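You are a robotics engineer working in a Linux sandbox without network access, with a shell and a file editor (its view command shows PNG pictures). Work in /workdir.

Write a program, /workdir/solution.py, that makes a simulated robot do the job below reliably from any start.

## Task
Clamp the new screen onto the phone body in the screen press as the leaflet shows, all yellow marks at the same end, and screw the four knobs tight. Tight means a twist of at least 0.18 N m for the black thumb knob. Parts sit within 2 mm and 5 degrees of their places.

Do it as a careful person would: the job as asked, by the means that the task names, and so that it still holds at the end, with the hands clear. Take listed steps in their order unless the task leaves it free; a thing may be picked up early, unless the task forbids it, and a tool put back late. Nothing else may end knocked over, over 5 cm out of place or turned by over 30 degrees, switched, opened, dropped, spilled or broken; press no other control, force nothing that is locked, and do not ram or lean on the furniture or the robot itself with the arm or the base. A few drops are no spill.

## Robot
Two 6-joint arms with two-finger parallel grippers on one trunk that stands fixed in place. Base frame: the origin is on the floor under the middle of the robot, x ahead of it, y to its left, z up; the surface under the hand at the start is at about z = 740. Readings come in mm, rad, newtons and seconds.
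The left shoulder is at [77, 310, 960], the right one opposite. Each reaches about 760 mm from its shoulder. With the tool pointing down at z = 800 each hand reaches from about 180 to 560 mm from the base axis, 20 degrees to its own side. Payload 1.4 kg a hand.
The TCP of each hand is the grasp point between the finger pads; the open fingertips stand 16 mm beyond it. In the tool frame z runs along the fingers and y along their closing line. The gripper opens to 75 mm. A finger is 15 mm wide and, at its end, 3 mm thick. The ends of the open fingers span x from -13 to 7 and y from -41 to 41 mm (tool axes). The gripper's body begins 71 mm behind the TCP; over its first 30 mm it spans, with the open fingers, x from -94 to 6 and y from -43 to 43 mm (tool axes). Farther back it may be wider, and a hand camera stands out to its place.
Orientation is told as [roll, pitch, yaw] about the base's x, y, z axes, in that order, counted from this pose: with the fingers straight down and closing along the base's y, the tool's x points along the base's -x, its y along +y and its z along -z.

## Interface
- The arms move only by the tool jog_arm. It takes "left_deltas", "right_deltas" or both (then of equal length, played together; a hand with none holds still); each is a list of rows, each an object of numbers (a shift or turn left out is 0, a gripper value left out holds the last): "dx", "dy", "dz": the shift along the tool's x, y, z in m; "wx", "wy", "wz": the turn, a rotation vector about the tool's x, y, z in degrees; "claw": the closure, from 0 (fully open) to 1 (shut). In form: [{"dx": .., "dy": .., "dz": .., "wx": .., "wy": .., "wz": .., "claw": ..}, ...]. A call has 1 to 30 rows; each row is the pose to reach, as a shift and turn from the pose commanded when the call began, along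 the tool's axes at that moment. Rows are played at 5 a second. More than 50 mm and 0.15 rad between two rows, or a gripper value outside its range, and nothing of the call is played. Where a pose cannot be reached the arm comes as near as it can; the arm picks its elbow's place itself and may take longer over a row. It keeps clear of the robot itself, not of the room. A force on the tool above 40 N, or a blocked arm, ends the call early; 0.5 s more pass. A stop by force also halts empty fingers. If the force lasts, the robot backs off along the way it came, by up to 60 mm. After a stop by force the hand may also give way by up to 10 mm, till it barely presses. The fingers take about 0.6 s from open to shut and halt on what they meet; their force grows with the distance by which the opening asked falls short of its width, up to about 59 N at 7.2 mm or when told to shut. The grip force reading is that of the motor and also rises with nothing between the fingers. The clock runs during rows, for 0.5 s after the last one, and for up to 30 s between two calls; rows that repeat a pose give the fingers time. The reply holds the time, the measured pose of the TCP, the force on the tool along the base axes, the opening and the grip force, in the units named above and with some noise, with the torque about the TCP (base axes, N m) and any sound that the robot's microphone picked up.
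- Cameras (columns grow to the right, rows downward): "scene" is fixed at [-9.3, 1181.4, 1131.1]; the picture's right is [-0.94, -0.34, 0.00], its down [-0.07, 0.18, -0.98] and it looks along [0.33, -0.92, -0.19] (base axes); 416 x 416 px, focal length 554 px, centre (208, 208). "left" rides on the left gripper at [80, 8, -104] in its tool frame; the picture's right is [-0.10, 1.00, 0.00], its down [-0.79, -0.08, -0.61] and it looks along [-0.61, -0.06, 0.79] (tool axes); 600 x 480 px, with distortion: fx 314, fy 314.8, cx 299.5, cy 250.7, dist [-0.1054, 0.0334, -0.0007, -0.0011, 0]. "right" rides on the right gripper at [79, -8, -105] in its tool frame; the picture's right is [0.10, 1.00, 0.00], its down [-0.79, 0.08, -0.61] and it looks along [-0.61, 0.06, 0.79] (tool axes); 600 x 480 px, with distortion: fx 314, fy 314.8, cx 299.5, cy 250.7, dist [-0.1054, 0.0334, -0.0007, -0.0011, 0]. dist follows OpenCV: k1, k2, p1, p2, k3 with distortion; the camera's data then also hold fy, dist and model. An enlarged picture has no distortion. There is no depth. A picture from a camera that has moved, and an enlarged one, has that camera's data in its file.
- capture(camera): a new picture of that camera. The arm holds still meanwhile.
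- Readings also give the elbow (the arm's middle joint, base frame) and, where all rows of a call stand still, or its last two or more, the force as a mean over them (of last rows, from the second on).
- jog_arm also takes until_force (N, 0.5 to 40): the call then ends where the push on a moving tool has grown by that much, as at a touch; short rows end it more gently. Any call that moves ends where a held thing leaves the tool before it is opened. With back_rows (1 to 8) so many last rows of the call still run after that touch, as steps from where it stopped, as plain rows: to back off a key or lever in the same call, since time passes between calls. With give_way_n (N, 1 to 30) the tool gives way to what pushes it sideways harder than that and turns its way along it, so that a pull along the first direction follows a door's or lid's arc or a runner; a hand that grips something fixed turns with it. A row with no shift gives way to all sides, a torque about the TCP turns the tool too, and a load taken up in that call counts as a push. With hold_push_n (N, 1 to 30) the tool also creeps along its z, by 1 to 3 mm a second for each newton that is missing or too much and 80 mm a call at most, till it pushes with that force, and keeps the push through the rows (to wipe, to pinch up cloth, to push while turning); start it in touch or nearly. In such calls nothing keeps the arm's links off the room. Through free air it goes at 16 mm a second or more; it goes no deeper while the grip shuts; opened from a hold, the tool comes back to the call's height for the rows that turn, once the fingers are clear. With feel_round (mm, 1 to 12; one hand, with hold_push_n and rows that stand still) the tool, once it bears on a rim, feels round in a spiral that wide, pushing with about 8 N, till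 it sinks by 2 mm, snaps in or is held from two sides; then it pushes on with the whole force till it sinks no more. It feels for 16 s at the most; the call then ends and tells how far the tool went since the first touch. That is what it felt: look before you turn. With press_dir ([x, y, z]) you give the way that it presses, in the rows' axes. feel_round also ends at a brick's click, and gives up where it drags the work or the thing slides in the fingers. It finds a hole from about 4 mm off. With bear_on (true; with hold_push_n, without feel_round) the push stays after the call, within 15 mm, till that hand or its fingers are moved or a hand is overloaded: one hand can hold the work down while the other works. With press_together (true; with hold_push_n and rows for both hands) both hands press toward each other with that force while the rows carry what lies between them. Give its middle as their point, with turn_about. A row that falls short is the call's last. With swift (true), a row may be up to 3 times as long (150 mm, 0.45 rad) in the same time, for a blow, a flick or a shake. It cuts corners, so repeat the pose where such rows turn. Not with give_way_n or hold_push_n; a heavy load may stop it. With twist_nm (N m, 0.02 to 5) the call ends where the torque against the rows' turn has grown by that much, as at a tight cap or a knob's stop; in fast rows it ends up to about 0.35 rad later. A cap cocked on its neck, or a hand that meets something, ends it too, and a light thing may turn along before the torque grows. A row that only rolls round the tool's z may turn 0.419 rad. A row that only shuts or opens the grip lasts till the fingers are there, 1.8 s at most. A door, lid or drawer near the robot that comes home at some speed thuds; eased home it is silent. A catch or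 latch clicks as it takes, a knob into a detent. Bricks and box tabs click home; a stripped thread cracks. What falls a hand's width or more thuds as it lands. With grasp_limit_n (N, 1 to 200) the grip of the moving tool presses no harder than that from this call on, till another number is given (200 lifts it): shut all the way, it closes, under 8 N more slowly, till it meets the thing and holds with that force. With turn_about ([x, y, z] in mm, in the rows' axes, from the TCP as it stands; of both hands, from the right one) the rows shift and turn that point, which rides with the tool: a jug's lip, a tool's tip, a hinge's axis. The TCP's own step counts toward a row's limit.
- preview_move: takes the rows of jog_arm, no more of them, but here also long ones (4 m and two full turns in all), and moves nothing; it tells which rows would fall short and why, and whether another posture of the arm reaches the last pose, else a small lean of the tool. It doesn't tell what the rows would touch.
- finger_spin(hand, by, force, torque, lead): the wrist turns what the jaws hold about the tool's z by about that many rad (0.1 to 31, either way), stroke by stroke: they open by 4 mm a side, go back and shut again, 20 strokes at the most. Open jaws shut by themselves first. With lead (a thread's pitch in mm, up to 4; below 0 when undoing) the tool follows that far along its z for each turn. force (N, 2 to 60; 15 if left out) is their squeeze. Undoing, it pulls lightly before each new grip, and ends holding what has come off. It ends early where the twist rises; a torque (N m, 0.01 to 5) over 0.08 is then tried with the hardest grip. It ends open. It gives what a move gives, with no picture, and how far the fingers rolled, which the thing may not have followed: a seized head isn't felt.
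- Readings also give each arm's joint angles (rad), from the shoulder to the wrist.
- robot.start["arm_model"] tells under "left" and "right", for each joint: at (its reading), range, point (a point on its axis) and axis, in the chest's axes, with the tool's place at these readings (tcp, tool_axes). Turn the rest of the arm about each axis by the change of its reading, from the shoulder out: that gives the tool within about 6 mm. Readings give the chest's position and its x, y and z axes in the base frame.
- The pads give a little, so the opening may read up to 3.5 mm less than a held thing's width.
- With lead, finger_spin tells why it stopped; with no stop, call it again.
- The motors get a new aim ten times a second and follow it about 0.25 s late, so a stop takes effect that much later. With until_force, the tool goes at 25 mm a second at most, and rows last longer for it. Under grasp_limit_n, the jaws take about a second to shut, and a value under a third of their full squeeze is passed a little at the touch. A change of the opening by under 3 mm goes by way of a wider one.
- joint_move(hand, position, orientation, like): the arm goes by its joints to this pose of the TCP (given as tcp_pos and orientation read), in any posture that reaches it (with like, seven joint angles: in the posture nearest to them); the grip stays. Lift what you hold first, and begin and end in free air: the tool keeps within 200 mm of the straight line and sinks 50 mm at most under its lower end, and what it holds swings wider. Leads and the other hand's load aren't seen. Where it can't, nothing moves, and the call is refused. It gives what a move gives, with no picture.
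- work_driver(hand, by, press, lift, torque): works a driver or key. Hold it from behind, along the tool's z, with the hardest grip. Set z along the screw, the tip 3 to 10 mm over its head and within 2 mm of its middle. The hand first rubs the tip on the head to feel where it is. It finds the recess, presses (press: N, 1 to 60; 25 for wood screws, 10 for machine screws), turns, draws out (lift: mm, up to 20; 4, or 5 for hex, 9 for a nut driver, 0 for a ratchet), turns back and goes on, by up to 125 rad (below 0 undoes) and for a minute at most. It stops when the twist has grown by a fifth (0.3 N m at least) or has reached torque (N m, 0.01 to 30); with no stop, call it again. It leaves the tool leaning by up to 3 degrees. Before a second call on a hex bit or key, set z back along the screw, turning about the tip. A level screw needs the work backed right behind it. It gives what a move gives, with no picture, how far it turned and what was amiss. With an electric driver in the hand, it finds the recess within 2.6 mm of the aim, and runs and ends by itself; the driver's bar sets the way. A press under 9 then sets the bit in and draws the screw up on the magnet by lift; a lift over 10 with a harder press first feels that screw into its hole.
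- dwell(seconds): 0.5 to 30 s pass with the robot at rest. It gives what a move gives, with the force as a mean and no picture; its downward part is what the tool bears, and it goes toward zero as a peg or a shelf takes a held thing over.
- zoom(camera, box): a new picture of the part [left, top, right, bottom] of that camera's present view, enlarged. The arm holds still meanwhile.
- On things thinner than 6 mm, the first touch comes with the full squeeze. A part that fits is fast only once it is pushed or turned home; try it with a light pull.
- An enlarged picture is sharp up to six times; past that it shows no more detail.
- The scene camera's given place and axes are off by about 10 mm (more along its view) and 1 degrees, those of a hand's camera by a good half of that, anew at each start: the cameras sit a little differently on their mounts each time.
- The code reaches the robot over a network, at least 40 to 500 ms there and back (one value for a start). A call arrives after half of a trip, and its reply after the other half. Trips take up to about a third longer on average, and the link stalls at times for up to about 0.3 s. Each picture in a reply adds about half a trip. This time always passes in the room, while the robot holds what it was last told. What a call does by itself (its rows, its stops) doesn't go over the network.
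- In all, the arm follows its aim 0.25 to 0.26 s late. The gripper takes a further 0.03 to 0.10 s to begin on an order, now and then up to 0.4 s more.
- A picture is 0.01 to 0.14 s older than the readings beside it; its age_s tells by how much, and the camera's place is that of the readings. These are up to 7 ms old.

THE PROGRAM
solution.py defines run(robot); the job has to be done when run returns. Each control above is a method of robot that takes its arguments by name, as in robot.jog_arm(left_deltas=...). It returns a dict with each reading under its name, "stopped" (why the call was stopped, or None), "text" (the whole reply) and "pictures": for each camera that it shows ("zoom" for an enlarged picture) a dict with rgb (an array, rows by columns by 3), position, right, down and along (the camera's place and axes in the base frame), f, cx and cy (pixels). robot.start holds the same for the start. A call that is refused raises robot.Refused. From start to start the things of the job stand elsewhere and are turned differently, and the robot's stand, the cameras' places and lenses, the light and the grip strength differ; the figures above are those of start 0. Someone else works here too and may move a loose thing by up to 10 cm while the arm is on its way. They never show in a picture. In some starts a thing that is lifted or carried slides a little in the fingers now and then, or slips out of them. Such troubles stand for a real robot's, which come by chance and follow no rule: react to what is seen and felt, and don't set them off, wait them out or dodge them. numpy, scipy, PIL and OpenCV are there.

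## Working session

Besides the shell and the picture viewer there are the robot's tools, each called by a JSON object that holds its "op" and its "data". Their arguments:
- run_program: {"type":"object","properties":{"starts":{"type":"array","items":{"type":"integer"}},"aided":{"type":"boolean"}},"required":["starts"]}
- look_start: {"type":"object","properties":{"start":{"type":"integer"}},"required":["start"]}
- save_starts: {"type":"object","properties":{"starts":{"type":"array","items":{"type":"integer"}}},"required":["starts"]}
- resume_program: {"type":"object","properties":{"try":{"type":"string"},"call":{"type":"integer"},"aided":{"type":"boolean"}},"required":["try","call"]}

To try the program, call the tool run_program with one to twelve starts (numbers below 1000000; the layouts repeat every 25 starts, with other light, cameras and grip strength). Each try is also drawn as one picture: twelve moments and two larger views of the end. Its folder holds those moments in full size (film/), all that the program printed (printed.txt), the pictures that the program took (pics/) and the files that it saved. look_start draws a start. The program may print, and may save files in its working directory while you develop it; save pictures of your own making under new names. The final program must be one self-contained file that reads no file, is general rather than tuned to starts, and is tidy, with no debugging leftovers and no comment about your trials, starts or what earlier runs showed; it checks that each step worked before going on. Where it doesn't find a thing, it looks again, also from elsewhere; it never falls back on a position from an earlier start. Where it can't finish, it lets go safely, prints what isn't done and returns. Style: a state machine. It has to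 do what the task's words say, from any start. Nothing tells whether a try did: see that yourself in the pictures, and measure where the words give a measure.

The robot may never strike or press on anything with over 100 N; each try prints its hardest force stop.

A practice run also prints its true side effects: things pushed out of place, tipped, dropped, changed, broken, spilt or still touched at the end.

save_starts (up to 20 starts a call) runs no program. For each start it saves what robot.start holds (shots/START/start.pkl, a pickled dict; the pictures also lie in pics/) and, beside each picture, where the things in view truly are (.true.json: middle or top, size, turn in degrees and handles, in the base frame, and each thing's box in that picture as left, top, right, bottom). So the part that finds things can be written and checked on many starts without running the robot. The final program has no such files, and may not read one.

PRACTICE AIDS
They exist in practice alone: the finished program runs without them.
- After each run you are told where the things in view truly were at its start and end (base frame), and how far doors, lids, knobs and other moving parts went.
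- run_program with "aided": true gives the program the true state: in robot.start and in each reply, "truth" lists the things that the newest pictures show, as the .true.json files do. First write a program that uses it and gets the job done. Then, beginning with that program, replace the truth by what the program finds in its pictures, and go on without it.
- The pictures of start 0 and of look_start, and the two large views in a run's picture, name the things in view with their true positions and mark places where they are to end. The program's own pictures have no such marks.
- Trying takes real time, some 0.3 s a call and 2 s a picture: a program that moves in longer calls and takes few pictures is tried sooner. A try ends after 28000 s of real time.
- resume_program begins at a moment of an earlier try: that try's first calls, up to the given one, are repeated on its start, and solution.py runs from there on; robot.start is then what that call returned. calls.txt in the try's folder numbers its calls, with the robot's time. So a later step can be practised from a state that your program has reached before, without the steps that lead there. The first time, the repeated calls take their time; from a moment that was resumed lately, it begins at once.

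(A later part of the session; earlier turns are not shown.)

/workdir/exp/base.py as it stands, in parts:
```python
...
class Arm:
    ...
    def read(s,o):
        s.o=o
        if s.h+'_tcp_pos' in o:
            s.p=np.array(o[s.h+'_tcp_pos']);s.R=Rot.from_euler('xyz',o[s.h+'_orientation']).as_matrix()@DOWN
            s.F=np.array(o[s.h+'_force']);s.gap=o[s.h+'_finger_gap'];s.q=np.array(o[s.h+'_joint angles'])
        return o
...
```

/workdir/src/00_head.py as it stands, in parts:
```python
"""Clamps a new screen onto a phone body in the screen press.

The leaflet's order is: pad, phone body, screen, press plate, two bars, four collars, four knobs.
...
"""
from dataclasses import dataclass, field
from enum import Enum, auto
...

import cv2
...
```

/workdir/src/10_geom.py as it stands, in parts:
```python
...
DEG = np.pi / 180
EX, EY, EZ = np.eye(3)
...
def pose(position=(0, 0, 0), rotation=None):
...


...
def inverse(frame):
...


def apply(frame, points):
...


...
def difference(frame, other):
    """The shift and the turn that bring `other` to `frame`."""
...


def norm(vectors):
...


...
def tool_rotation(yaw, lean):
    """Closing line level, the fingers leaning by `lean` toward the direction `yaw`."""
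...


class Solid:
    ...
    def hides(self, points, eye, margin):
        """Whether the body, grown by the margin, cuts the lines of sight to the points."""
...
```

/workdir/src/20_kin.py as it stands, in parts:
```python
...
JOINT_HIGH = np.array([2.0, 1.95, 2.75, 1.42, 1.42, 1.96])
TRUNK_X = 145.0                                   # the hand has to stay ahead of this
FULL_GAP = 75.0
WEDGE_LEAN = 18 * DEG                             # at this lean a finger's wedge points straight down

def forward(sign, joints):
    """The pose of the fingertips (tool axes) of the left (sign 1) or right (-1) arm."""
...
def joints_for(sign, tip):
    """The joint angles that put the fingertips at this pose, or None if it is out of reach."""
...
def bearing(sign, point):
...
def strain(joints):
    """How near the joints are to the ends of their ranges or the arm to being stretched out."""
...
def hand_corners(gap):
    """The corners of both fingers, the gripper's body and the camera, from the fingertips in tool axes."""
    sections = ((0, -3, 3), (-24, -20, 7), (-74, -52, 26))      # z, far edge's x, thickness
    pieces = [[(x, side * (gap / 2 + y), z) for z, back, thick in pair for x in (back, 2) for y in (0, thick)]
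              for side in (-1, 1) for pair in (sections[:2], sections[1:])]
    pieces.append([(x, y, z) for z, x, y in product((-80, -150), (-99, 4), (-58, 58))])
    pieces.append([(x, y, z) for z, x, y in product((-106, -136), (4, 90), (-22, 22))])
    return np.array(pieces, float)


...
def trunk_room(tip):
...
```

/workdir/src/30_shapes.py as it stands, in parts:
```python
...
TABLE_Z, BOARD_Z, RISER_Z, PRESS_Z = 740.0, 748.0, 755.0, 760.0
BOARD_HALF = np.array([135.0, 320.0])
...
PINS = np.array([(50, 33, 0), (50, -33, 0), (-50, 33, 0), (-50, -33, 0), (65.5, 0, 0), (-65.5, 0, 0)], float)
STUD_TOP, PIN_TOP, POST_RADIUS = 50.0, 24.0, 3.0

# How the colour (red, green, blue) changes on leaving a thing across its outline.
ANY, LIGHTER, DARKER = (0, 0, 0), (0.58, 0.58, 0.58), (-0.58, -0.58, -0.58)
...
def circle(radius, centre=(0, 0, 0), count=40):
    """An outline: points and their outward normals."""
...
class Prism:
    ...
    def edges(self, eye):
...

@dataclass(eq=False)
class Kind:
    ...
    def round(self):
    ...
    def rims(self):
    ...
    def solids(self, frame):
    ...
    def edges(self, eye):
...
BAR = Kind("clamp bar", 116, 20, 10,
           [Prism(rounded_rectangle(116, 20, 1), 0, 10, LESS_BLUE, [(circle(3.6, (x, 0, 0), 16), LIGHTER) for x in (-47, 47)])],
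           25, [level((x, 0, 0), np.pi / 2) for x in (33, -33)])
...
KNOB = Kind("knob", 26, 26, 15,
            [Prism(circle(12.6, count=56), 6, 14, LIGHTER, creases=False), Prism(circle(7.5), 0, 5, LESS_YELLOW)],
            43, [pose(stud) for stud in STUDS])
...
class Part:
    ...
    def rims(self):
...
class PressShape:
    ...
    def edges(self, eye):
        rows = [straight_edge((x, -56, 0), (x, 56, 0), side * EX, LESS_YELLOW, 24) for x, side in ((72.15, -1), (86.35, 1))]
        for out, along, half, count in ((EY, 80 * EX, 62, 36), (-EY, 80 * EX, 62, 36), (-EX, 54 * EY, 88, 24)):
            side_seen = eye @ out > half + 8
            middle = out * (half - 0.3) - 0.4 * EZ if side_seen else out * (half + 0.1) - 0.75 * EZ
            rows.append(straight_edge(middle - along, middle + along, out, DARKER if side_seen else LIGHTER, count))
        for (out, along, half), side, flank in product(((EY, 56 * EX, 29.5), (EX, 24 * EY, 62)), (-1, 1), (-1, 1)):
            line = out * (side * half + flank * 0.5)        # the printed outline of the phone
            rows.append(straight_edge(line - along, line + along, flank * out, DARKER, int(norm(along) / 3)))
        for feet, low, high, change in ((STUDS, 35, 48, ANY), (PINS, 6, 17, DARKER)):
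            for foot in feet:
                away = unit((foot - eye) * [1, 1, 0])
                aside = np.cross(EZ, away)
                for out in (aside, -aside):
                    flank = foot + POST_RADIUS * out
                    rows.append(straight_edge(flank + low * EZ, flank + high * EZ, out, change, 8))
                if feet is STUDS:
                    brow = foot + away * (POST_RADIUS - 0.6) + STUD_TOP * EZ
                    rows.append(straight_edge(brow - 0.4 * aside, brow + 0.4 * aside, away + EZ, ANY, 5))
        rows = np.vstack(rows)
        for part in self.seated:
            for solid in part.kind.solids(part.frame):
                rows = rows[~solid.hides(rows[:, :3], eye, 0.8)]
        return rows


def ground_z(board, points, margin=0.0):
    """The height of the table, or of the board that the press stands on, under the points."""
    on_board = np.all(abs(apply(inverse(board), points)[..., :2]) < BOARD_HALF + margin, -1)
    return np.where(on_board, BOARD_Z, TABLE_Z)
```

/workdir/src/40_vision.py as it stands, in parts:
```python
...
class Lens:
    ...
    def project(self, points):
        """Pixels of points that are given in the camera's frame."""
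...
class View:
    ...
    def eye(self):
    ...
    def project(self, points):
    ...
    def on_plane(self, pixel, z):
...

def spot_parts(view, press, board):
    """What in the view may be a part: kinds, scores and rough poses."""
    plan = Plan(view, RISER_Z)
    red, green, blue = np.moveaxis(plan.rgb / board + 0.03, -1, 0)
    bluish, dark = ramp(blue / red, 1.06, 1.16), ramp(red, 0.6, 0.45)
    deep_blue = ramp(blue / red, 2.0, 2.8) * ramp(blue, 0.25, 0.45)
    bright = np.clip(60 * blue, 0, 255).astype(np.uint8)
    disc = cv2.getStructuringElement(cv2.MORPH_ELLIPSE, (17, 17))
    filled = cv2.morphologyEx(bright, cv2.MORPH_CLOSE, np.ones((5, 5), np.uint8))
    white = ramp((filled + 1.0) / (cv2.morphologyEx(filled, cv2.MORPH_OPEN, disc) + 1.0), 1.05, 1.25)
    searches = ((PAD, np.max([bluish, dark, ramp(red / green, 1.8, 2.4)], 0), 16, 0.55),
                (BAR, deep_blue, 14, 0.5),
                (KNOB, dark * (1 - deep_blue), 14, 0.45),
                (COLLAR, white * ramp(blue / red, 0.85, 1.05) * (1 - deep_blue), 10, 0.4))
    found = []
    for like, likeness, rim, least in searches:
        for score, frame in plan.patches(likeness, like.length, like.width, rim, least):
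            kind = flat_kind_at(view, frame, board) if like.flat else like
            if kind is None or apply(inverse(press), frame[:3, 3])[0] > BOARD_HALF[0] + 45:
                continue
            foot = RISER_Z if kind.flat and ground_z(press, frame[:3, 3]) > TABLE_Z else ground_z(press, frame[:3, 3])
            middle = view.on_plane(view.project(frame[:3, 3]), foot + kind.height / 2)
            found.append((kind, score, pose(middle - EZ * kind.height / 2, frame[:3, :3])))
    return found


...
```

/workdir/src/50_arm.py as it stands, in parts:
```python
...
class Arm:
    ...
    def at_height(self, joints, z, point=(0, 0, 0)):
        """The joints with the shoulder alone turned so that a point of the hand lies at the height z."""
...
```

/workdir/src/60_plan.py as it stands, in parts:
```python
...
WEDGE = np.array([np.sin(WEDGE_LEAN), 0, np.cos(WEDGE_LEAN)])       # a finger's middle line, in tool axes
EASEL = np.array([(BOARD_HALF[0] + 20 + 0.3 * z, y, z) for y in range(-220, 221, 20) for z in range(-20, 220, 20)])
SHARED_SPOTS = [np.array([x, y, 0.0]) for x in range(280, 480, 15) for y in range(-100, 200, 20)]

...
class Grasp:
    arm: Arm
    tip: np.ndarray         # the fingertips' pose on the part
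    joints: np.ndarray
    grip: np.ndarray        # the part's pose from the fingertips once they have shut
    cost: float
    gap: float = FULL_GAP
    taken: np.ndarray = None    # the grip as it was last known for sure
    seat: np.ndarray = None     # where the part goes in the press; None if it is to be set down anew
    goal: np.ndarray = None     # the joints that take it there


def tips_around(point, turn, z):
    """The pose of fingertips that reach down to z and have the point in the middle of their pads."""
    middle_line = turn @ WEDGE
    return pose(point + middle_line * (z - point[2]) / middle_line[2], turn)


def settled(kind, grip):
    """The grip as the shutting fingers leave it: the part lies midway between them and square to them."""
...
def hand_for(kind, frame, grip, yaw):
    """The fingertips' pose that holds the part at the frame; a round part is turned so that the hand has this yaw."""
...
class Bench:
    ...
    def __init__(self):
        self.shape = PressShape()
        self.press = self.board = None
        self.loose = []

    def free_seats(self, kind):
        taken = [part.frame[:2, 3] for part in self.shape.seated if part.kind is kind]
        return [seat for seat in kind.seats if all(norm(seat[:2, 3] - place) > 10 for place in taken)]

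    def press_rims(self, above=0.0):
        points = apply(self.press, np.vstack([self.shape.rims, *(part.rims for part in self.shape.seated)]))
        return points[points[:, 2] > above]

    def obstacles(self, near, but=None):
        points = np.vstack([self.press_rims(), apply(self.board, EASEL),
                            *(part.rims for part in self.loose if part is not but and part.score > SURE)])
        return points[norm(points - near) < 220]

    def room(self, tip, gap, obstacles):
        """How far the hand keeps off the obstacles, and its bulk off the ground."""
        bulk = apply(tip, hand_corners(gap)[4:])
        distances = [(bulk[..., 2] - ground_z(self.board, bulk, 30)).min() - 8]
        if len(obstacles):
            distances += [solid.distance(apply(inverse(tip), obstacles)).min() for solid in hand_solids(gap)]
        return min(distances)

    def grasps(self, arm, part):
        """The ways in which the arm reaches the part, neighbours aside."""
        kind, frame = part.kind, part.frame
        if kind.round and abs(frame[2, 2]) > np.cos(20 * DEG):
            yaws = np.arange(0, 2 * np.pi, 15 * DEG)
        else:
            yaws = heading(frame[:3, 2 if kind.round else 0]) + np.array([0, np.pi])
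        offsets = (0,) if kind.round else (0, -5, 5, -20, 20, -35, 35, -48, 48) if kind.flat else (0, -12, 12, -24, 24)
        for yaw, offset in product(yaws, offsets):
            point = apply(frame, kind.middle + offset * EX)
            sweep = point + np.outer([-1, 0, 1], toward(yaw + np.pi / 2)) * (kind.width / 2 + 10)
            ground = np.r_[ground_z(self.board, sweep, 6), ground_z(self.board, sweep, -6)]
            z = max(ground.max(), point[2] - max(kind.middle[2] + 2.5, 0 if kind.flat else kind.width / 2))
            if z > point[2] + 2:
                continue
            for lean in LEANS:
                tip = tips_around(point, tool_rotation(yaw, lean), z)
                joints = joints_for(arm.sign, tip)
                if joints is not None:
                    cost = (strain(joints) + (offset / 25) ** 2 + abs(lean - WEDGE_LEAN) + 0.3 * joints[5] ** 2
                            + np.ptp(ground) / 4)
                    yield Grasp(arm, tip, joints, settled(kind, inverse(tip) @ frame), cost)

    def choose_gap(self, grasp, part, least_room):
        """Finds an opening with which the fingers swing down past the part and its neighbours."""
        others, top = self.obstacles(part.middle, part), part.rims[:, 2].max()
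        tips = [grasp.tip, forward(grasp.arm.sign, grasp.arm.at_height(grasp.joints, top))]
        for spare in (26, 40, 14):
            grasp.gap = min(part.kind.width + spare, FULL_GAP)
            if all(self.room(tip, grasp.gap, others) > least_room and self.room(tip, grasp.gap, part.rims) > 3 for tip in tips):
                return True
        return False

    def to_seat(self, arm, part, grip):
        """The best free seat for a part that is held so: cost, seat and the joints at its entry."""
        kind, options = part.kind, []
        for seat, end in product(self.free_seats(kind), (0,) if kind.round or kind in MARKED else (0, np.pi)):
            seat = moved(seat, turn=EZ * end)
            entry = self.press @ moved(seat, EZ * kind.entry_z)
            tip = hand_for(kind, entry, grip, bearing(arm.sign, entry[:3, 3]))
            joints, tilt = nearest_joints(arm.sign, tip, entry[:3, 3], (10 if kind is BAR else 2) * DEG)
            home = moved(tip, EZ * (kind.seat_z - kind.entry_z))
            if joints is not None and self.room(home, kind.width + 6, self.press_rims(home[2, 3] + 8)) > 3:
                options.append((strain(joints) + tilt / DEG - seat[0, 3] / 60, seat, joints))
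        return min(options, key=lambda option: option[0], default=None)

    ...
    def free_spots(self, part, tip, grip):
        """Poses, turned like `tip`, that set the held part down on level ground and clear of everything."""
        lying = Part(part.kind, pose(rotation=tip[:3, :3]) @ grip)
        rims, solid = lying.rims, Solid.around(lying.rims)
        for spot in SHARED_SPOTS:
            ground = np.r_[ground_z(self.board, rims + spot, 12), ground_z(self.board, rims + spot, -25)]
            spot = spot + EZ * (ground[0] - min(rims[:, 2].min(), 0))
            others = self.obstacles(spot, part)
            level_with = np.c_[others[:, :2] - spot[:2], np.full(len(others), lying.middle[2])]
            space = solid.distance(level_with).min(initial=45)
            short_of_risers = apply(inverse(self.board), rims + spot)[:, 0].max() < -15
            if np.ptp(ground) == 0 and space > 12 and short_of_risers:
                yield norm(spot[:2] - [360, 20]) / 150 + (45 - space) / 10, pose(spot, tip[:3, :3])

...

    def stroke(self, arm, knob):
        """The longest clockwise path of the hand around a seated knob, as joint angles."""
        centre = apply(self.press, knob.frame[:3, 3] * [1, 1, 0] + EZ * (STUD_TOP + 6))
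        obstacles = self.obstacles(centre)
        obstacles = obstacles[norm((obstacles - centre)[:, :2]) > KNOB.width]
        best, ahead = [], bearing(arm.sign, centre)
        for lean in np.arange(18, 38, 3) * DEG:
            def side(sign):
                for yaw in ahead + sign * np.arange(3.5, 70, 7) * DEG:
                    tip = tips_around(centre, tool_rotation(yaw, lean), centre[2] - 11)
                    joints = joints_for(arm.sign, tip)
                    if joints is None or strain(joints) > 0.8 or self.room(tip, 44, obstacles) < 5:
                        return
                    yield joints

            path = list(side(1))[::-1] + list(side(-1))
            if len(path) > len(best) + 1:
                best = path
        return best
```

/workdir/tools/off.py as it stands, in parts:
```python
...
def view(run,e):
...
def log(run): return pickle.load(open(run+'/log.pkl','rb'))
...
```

View /tmp/m.png

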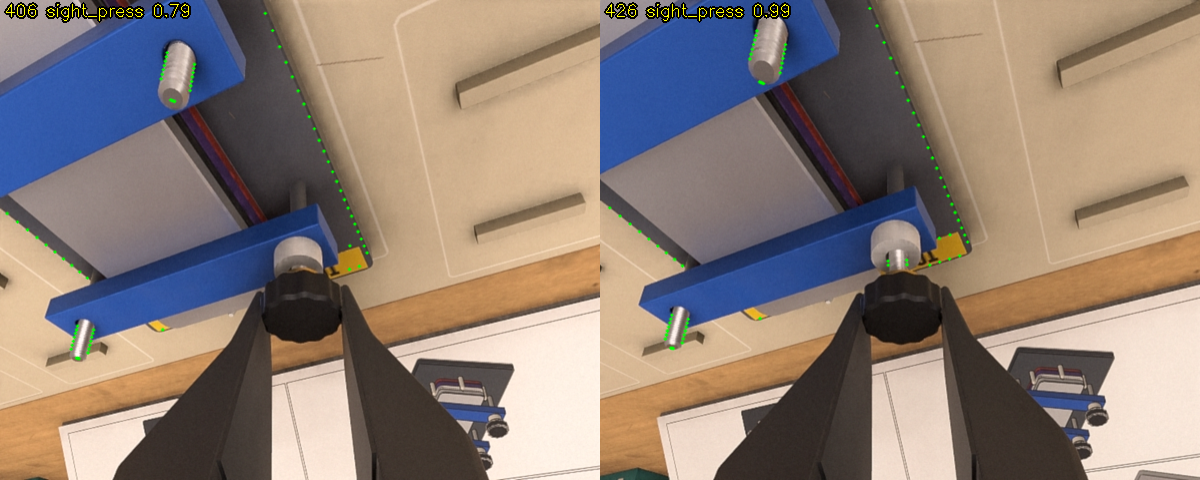

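```bash
cd /workdir && grep -n "PICK" runs/012_start3/out.txt | tail -1; tail -22 runs/012_start3/out.txt | cut -c1-170; python3 tools/fits.py 2 012/3:132,135
```

```text
90:[139 276] SETBACK PICK the fingers do not get down beside the clamp bar
[120 240]     set_gap tip [505.8  87.9 761.9] lag [  1.   7.  -7. -16.  11.   6.] F [-2.4  0.5  3.4] gap 34.8
[121 243] VERIFY clamp bar [590.1 382.7 754.3]
[123 247]     fit sight_press press 0.89 354 at [545.5  87.4 761.2] tilt 0 d [ 0.7 -1.   1.   0.3  0.2 -0.1]
[123 247]     fit verify clamp bar 0.90 142 at [512.   88.9 761.1] tilt 0 d [-0.5  0.7 -0.2 -0.   0.  -0.1]
[123 247] CHOOSE clamp bar [590.1 382.7 754.3]
[123 247]   loose collar:1.00(546,-238) collar:0.83(738,72) knob:0.98(426,-265) collar:0.74(697,-33) collar:1.00(412,62) collar:1.00(419,130) knob:0.99(389,-93) press :0.
[123 247] MEASURE clamp bar [427.3 358.1 753. ]
[127 254]     fit measure clamp bar 0.95 271 at [429.9 351.8 747.4] tilt 1 d [ 2.5 -6.3 -0.6 -0.1  0.5 -0.1]
[127 254] PICK clamp bar [429.9 351.9 752.4]
[127 254]   grasp left yaw 93 lean -24 gap 46 cost 4.6 seat [33.  0.]
[129 259]     fit track_part clamp bar 0.98 114 at [429.2 350.7 748. ] tilt 0 d [-0.7 -1.2  0.6  0.2  0.2  0.1]
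[131 265]     swing tip [431.2 334.5 752.8] lag [-6. 51.  3. -5. 19.  0.] F [-4.1 -0.5  8.1] gap 45.8
[132 265]     fit track_part clamp bar 0.92 107 at [428.6 348.8 747.6] tilt 0 d [-0.6 -1.9 -0.4 -0.4  0.2 -0.4]
[133 267]     swing tip [438.3 337.2 764.8] lag [ -4. -29.   2.  -1.   1.  -4.] F [ 0.3  1.  -1.5] gap 46.0
[134 269]     swing tip [431.5 333.7 753.2] lag [ -9.  49.   8. -11.  25.  -1.] F [-3.1  0.4  8.7] gap 45.8
[135 269]     fit track_part clamp bar 0.90 90 at [428.5 349.1 747.4] tilt 1 d [-0.2  0.3 -0.2  0.2  0.3  0.1]
[136 272]     swing tip [438.5 336.5 765.6] lag [ -2. -25.   0.  -0.   0.  -4.] F [ 0.9  1.6 -1.7] gap 46.0
[137 274]     swing tip [431.8 332.2 753.6] lag [-7. 54.  2. -3. 25.  1.] F [-4.4  0.3  8.2] gap 45.8
[138 274]     fit track_part clamp bar 0.89 87 at [428.4 349.  747.3] tilt 1 d [-0.  -0.1 -0.1  0.3  0.2  0. ]
[139 276]     swing tip [438.9 335.3 765.6] lag [ -3. -26.   1.   1.   0.  -4.] F [ 0.9  1.5 -2.1] gap 46.0
[139 276] SETBACK PICK the fingers do not get down beside the clamp bar
[139 276] RECOVER clamp bar [428.5 349.  752.3]
```

View /tmp/m.png

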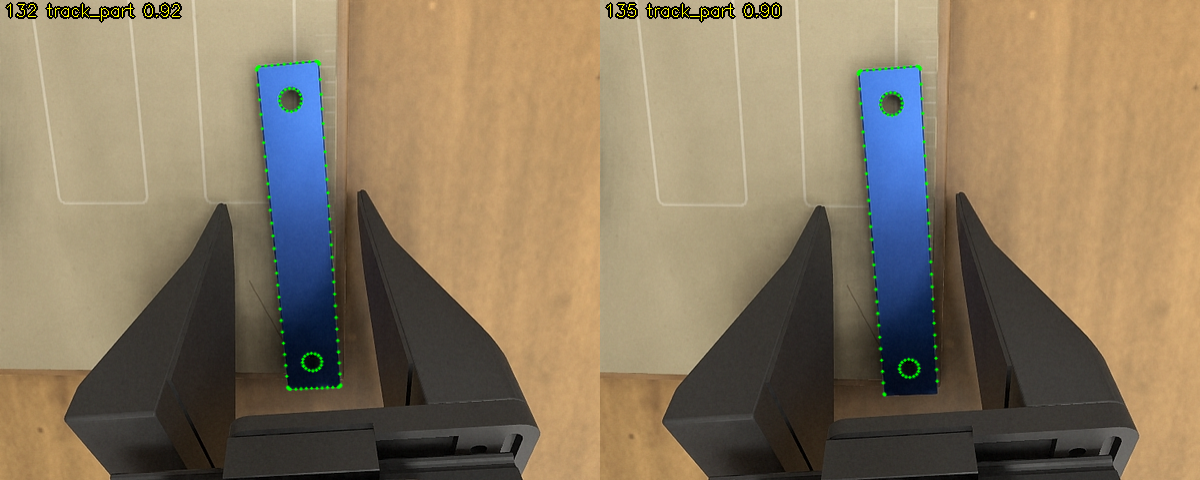

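```bash
cd /workdir && cat > /tmp/l1.py <<'E'
exec(open('/workdir/tools/off.py').read())
for r in sorted(glob.glob('runs/012_*')):
    L=pickle.load(open(r+'/log.pkl','rb'))
    for i,e in enumerate(L):
        if e['kind']=='sent' and e['tag']=='swing' and e['state']=='PICK' and (e['command']-e['angles'])[1]>0.01:
            f=next(x for x in L[i:] if x['kind']=='fit')
            if f['shape'] in('clamp bar','collar','knob'):
                t=e['tip'];print(r[-7:],f['shape'],e['side'][0],'lean %.0f roll %.1f dz %.1f lag %.0f'%(np.arcsin(-t[2,0])/DEG,np.arcsin(t[2,1])/DEG,t[2,3]-f['frame'][2,3],(e['command']-e['angles'])[1]*1e3))
E
python3 /tmp/l1.py
```

```text
_start0 clamp bar l lean 32 roll -1.0 dz 1.2 lag 43
_start0 clamp bar l lean 18 roll -0.2 dz 0.5 lag 45
_start0 collar r lean 17 roll -0.3 dz -0.2 lag 40
_start0 collar r lean 17 roll -0.1 dz 0.0 lag 42
_start0 collar l lean 18 roll -0.4 dz -0.6 lag 42
_start1 clamp bar l lean -24 roll 0.1 dz 3.1 lag 49
_start3 clamp bar l lean 18 roll 1.4 dz 0.5 lag 41
_start3 clamp bar l lean -24 roll -0.2 dz 5.2 lag 51
_start3 clamp bar l lean -26 roll 0.1 dz 5.8 lag 49
_start3 clamp bar l lean -27 roll 0.2 dz 6.3 lag 54
_start4 collar r lean 18 roll 1.7 dz 0.9 lag 34
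_start4 collar l lean 20 roll 0.6 dz 5.5 lag 59
_start4 collar l lean 19 roll 0.2 dz 5.1 lag 61
_start4 collar l lean 19 roll 0.3 dz 5.0 lag 58
_start6 knob l lean 30 roll -0.0 dz -0.4 lag 37
_start8 knob l lean 18 roll 1.2 dz -0.8 lag 41
```

```bash
cd /workdir
python3 - <<'E'
import re
def sub(f,a,b,c=1):
    s=open(f).read(); assert a in s,(f,a); open(f,'w').write(s.replace(a,b,c))
sub('src/00_head.py','dataclass, field','dataclass')
k='src/20_kin.py'
sub(k,"TRUNK_X = 145.0 ","TRUNK_X = 155.0 ")
sub(k,"WEDGE_LEAN = 18 * DEG ","HEEL = np.array([-18.0, 0.0, -3.0])               # the far corner of a finger's end, from its tip\nWEDGE_LEAN = 18 * DEG ")
sub(k,"""    sections = ((0, -3, 3), (-24, -20, 7), (-74, -52, 26))      # z, far edge's x, thickness
    pieces = [[(x, side * (gap / 2 + y), z) for z, back, thick in pair for x in (back, 2) for y in (0, thick)]
              for side in (-1, 1) for pair in (sections[:2], sections[1:])]""",
"""    sections = ((0, -3, 3), (HEEL[2], HEEL[0], 3.5), (-24, -20, 7), (-74, -52, 26))      # z, far edge's x, thickness
    pieces = [[(x, side * (gap / 2 + y), z) for z, back, thick in run for x in (back, 2) for y in (0, thick)]
              for side in (-1, 1) for run in (sections[:3], sections[2:])]""")
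s='src/30_shapes.py'
sub(s,"""STUD_TOP, PIN_TOP, POST_RADIUS = 50.0, 24.0, 3.0
""","""STUD_TOP, PIN_TOP, POST_RADIUS = 50.0, 24.0, 3.0
THREAD_START, THREAD_PITCH = 47.7, 1.0
""")
sub(s,"""        for part in self.seated:
            for solid in part.kind.solids(part.frame):
                rows = rows[~solid.hides(rows[:, :3], eye, 0.8)]
        return rows
""","""        for part in self.seated:
            for solid in part.kind.solids(part.frame):
                rows = rows[~solid.hides(rows[:, :3], eye, 0.8)]
            if part.kind is BAR:
                own = BAR.edges(apply(inverse(part.frame), eye))[::3]
                own[:, :9] = own[:, :9] @ np.kron(np.eye(3), part.frame[:3, :3].T)
                own[:, :3] += part.frame[:3, 3]
                rows = np.vstack([rows, own])
        return rows
""")
t=open(s).read(); t=t[:t.index('def ground_z')]; open(s,'w').write(t)
E
grep -n "ground_z" src/*.py | cut -c1-170; cat /tmp/p1.py
```

```text
src/40_vision.py:328:            foot = RISER_Z if kind.flat and ground_z(press, frame[:3, 3]) > TABLE_Z else ground_z(press, frame[:3, 3])
src/60_plan.py:78:        distances = [(bulk[..., 2] - ground_z(self.board, bulk, 30)).min() - 8]
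src/60_plan.py:94:            ground = np.r_[ground_z(self.board, sweep, 6), ground_z(self.board, sweep, -6)]
src/60_plan.py:148:            ground = np.r_[ground_z(self.board, rims + spot, 12), ground_z(self.board, rims + spot, -25)]
src/70_job.py:118:        on_ground = grasp.tip[2, 3] < ground_z(self.bench.board, grasp.tip[:3, 3], 20) + 2
exec(open('/workdir/tools/off.py').read())
class A(Arm):
    def __init__(s,side): s.side=side;s.sign=1 if side=='left' else -1
Lf,Rt=A('left'),A('right')
def things(s):
    T={}
    for f in glob.glob(f'shots/{s}/pics/*.true.json'):
        d=json.load(open(f))
        for t in (d['things'] if isinstance(d,dict) else d): T[tuple(t['centre'])]=t
    return list(T.values())
for s in map(int,sys.argv[1:]):
    b=Bench();T=things(s)
    c=[t for t in T if 'base' in t['name']][0]['centre'];b.press=b.board=pose((c[0],c[1],760))
    for t in T:
        k=kind_of(t['name'])
        if k: b.loose.append(Part(k,level((*t['centre'][:2],t['foot_top_z'][0]),(t['yaw']+(90 if k.flat else 0))*DEG)))
    out=[];t0=time.time()
    for k in LEAFLET:
        for p in [p for p in b.loose if p.kind is k]:
            o=k.name[:3]
            for it in range(3):
                g=b.plan(Lf,Rt,p)
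                if g is None: o+=' NONE';break
                o+=' %s(y%d l%d c%.1f)'%(g.arm.side[0],yaw_of(g.tip)/DEG,round(np.arcsin(-g.tip[2,0])/DEG),g.cost)
                if g.seat is not None:
                    b.loose.remove(p);b.shape.seated.append(Part(k,moved(g.seat,EZ*k.seat_z)))
                    if k is KNOB: o+=' s%d'%(5*len(b.stroke(Lf,b.shape.seated[-1]))-5)
                    break
                j=b.to_ground(g.arm,p,g.grip,Lf)
                if j is None: o+=' NOSPOT';break
                p.frame=forward(g.arm.sign,j)@g.grip;o+='>%d,%d'%tuple(p.frame[:2,3])
            out.append(o)
    print(s,'%.0fs'%(time.time()-t0),' | '.join(out))
```

```bash
cd /workdir && python3 - <<'E'
def sub(f,a,b,c=1):
    s=open(f).read(); assert a in s,(f,a); open(f,'w').write(s.replace(a,b,c))
v='src/40_vision.py'
sub(v,'def spot_parts(view, press, board):\n    """What in the view may be a part: kinds, scores and rough poses."""','def spot_parts(view, board, ground_z):\n    """What in the view may be a part, with its rough pose."""')
sub(v,"""            if kind is None or apply(inverse(press), frame[:3, 3])[0] > BOARD_HALF[0] + 45:
                continue
            foot = RISER_Z if kind.flat and ground_z(press, frame[:3, 3]) > TABLE_Z else ground_z(press, frame[:3, 3])
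            middle = view.on_plane(view.project(frame[:3, 3]), foot + kind.height / 2)
            found.append((kind, score, pose(middle - EZ * kind.height / 2, frame[:3, :3])))
""","""            if kind is not None:
                pixel = view.project(frame[:3, 3])
                feet = np.linspace(*(view.on_plane(pixel, z + kind.height / 2) for z in (PRESS_Z + 40, TABLE_Z)), 61)
                feet -= EZ * kind.height / 2
                foot = feet[np.argmax(feet[:, 2] < ground_z(feet) + (4 if kind.flat else 0.5))]
                found.append(Part(kind, pose(foot, frame[:3, :3]), score))
""")
p='src/60_plan.py'
sub(p,"SHARED_SPOTS =","""BOARD_RIM = np.vstack([np.linspace(side * BOARD_HALF * start, side * BOARD_HALF, count)
                       for side in (1, -1) for start, count in (((1, -1), 160), ((-1, 1), 70))]) @ np.eye(2, 3) + EZ * (BOARD_Z - PRESS_Z)
SHARED_SPOTS =""")
sub(p,"""    cost: float
    gap""","""    cost: float
    on_ground: bool         # whether the fingers go down until they touch
    gap""")
sub(p,"""    middle_line = turn @ WEDGE
    return pose(point + middle_line * (z - point[2]) / middle_line[2], turn)
""","""    heel_below = max(-turn[2] @ HEEL, 0)
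    middle_line, point = turn @ WEDGE, point + turn[:, 0] * heel_below
    return pose(point + middle_line * (z + heel_below - point[2]) / middle_line[2], turn)
""")
sub(p,"""        self.loose = []

""","""        self.loose = []
        self.failed_tips = []       # the fingertips' poses in grasps that did not work out

    def ground_z(self, points, margin=0.0):
        \"\"\"The height of the table, the board, the press or its stack under the points, each grown by the margin.\"\"\"
        slabs = [(self.board, BOARD_HALF, BOARD_Z), (self.press, (self.shape.length / 2, self.shape.width / 2), PRESS_Z)]
        slabs += [(self.press @ part.frame, (part.kind.length / 2, part.kind.width / 2), PRESS_Z + part.rims[:, 2].max())
                  for part in self.shape.seated if not part.kind.round]
        return np.max([np.where(np.all(abs(apply(inverse(frame), points)[..., :2]) < np.add(half, margin), -1), top, TABLE_Z)
                       for frame, half, top in slabs], 0)

    def is_seated(self, part, within):
        \"\"\"Whether what was taken for a loose part is one that already sits in the press.\"\"\"
        alike = [other for other in self.shape.seated if other.kind is part.kind or other.kind.flat and part.kind.flat]
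        return any(norm(apply(self.press, other.middle) - part.middle) < within for other in alike)

""")
sub(p,"apply(self.board, EASEL),\n","apply(self.board, EASEL), apply(self.board, BOARD_RIM),\n")
sub(p,"""        distances = [(bulk[..., 2] - ground_z(self.board, bulk, 30)).min() - 8]
""","""        distances = [(bulk[..., 2] - min(self.ground_z(bulk, 30).max(), BOARD_Z)).min() - 8]
        obstacles = obstacles[obstacles[:, 2] > min(tip[2, 3], apply(tip, HEEL)[2]) + 1.5]
""")
sub(p,"ground = np.r_[ground_z(self.board, sweep, 6), ground_z(self.board, sweep, -6)]","ground = np.r_[self.ground_z(sweep, 6), self.ground_z(sweep, -6)]")
sub(p,"""                    cost = (strain(joints) + (offset / 25) ** 2 + abs(lean - WEDGE_LEAN) + 0.3 * joints[5] ** 2
                            + np.ptp(ground) / 4)
                    yield Grasp(arm, tip, joints, settled(kind, inverse(tip) @ frame), cost)
""","""                    failures = sum(norm(difference(tip, other) * np.repeat([1, 40], 3)) < 15 for other in self.failed_tips)
                    cost = (strain(joints) + (offset / 25) ** 2 + abs(lean - WEDGE_LEAN) + 0.3 * joints[5] ** 2
                            + np.ptp(ground) / 4 + (tip[2, 3] - z) / 3 + max(2 - trunk_room(tip) / 10, 0) + 2 * failures)
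                    yield Grasp(arm, tip, joints, settled(kind, inverse(tip) @ frame), cost, z < ground.max() + 2)
""")
sub(p,"tips = [grasp.tip, forward(grasp.arm.sign, grasp.arm.at_height(grasp.joints, top))]",
 "tips = [forward(grasp.arm.sign, grasp.arm.at_height(grasp.joints, z)) for z in np.linspace(grasp.tip[2, 3], top, 3)]")
sub(p,"tip = hand_for(kind, entry, grip, bearing(arm.sign, entry[:3, 3]))","tip = hand_for(kind, entry, grip, bearing(arm.sign, entry[:3, 3]) + FIRST_TURN / 2 * (kind is KNOB))")
sub(p,"LEANS = ","FIRST_TURN = 60 * DEG       # with which a knob takes its thread\nLEANS = ")
sub(p,"""            ground = np.r_[ground_z(self.board, rims + spot, 12), ground_z(self.board, rims + spot, -25)]
""","""            ground = np.concatenate([self.ground_z(needed + spot, margin) for margin in (10, -10)])
""")
sub(p,"""        for spot in SHARED_SPOTS:
""","""        needed = np.vstack([rims, circle(part.kind.width / 2 + 20, lying.middle, 8)[0]])
        for spot in SHARED_SPOTS:
""")
t=open(p).read(); t=t[:t.index('    def stroke(')]+'''    def stroke(self, arm, knob):
        """The longest clockwise path of the hand around a seated knob, as joint angles."""
        centre = apply(self.press, knob.frame[:3, 3] * [1, 1, 0] + EZ * (STUD_TOP + 5))
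        obstacles = self.obstacles(centre)
        obstacles = obstacles[norm((obstacles - centre)[:, :2]) > KNOB.width]

        def side(sign, lean, least_elbow):
            for yaw in bearing(arm.sign, centre) + sign * np.arange(4, 70, 8) * DEG:
                tip = tips_around(centre, tool_rotation(yaw, lean), centre[2] - 10)
                joints = joints_for(arm.sign, tip)
                if joints is None or joints[2] < least_elbow or strain(joints) > 1 or self.room(tip, SPIN_GAP, obstacles) < 5:
                    return
                yield joints

        best = []
        for least_elbow in (1.05, 0.9, 0.7):
            for lean in np.arange(18, 38, 3) * DEG:
                path = list(side(1, lean, least_elbow))[::-1] + list(side(-1, lean, least_elbow))
                best = path if len(path) > len(best) else best
            if len(best) > 8:
                break
        return best


'''
t=t.replace("LEANS = ","SPIN_GAP = 42\nLEANS = ",1)
open(p,'w').write(t)
sub('/tmp/p1.py',"o+=' s%d'%(5*len(b.stroke(Lf,b.shape.seated[-1]))-5)","st=b.stroke(Lf,b.shape.seated[-1]);o+=' s%d/l%d/j%.2f/%.2f'%(8*len(st)-8,round(np.arcsin(-forward(1,st[0])[2,0])/DEG),min(j[2] for j in st),g.goal[2])")
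E
python3 /tmp/p1.py 0 1 17 20
```

```text
Traceback (most recent call last):
  File "/tmp/p1.py", line 22, in <module>
    g=b.plan(Lf,Rt,p)
  File "/workdir/src/60_plan.py", line 206, in plan
    grasp = self.direct(left, part, least_room)
  File "/workdir/src/60_plan.py", line 154, in direct
    for grasp in self.grasps(arm, part):
                 ~~~~~~~~~~~^^^^^^^^^^^
  File "/workdir/src/60_plan.py", line 121, in grasps
    joints = joints_for(arm.sign, tip)
  File "/workdir/src/20_kin.py", line 36, in joints_for
    if not 100 < reach < LONGEST_REACH or trunk_room(tip) < 0:
                                          ~~~~~~~~~~^^^^^
  File "/workdir/src/20_kin.py", line 90, in trunk_room
    return (hand_corners(0) @ tip[0, :3]).min() + tip[0, 3] - TRUNK_X
            ~~~~~~~~~~~~^^^
  File "/workdir/src/20_kin.py", line 81, in hand_corners
    return np.array(pieces, float)
           ~~~~~~~~^^^^^^^^^^^^^^^
ValueError: setting an array element with a sequence. The requested array has an inhomogeneous shape after 1 dimensions. The detected shape was (6,) + inhomogeneous part.
```

```bash
cd /workdir && python3 - <<'E'
def sub(f,a,b,c=1):
    s=open(f).read(); assert a in s,(f,a); open(f,'w').write(s.replace(a,b,c))
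sub('src/20_kin.py',"for z, back, thick in run for","for z, back, thick in pair for")
sub('src/20_kin.py',"for run in (sections[:3], sections[2:])]","for pair in zip(sections, sections[1:])]")
sub('src/60_plan.py',"hand_corners(gap)[4:]","hand_corners(gap)[-2:]")
E
python3 /tmp/p1.py 0 1 17 20
```

```text
0 25s red l(y0 l24 c0.1) | pho l(y0 l21 c0.1) | scr l(y0 l33 c3.0) | pre r(y0 l30 c0.2)>474,-61 l(y-100 l21 c1.4) | cla l(y-90 l18 c1.3) | cla l(y-54 l36 c0.8) | col l(y-45 l21 c-0.5) | col l(y-30 l30 c1.7) | col l(y-60 l36 c0.9) | col r(y74 l18 c0.4)>340,20 l(y-45 l18 c0.6) | kno l(y0 l24 c-0.3) s120/l36/j1.07/1.05 | kno l(y-60 l33 c-0.3) s72/l36/j1.10/1.05 | kno l(y-45 l27 c2.7) s136/l30/j1.08/1.34 | kno r(y0 l18 c0.0)>340,20 l(y-45 l18 c0.6) s136/l18/j1.25/1.37
1 24s red l(y0 l24 c0.1) | pho l(y0 l21 c0.1) | scr l(y0 l33 c3.0) | pre r(y0 l30 c0.2)>293,118 l(y39 l18 c0.6) | cla l(y38 l-9 c1.6) | cla l(y95 l39 c1.6) | col l(y-15 l21 c-0.5) | col l(y-45 l36 c-0.2) | col r(y29 l36 c0.4)>308,60 l(y-45 l18 c0.6) | col r(y14 l18 c0.0)>295,0 l(y-45 l18 c0.6) | kno l(y-15 l24 c-0.4) s120/l36/j1.07/1.05 | kno l(y-45 l33 c-0.3) s72/l36/j1.10/1.05 | kno l(y-60 l18 c0.6) s136/l18/j1.25/1.37 | kno l(y-60 l24 c0.7) s136/l30/j1.08/1.26
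17 38s red l(y0 l24 c0.2) | pho l(y0 l24 c0.1) | scr r(y0 l33 c0.3)>294,-19 l(y-40 l24 c0.1) | pre r(y0 l24 c0.2)>279,-20 l(y-140 l24 c0.8) | cla l(y-1 l21 c0.7) | cla l(y-11 l39 c1.1) | col l(y-30 l27 c-0.4) | col l(y-60 l36 c-0.2) | col r(y-15 l18 c0.0)>340,20 l(y-45 l18 c0.6) | col r(y-75 l18 c0.5)>340,20 l(y-45 l24 c0.7) | kno l(y-45 l30 c-0.3) s88/l33/j1.08/1.11 | kno l(y-60 l39 c-0.2) s88/l36/j0.70/1.04 | kno l(y-45 l39 c1.6) s120/l36/j1.05/1.48 | kno r(y0 l18 c0.0)>340,20 l(y-45 l18 c0.6) s136/l18/j1.10/1.23
20 20s red l(y0 l30 c0.5) | pho l(y0 l33 c0.4) | scr l(y0 l39 c2.0)>343,19 l(y0 l24 c0.3) | pre r(y0 l39 c0.7)>341,20 l(y0 l24 c0.3) | cla l(y67 l33 c1.5) | cla l(y-16 l39 c10.0) | col r(y-75 l18 c0.7)>354,19 l(y-45 l30 c-0.3) | col l(y-45 l36 c1.8) | col l(y-45 l39 c1.5) | col l(y-30 l18 c0.6) | kno l(y0 l33 c-0.1) s72/l36/j1.08/1.02 | kno l(y-30 l39 c-0.1) s72/l36/j0.81/1.01 | kno l(y-45 l30 c0.8) s120/l36/j1.07/1.25 | kno l(y-60 l24 c0.7) s136/l27/j1.07/1.28
```

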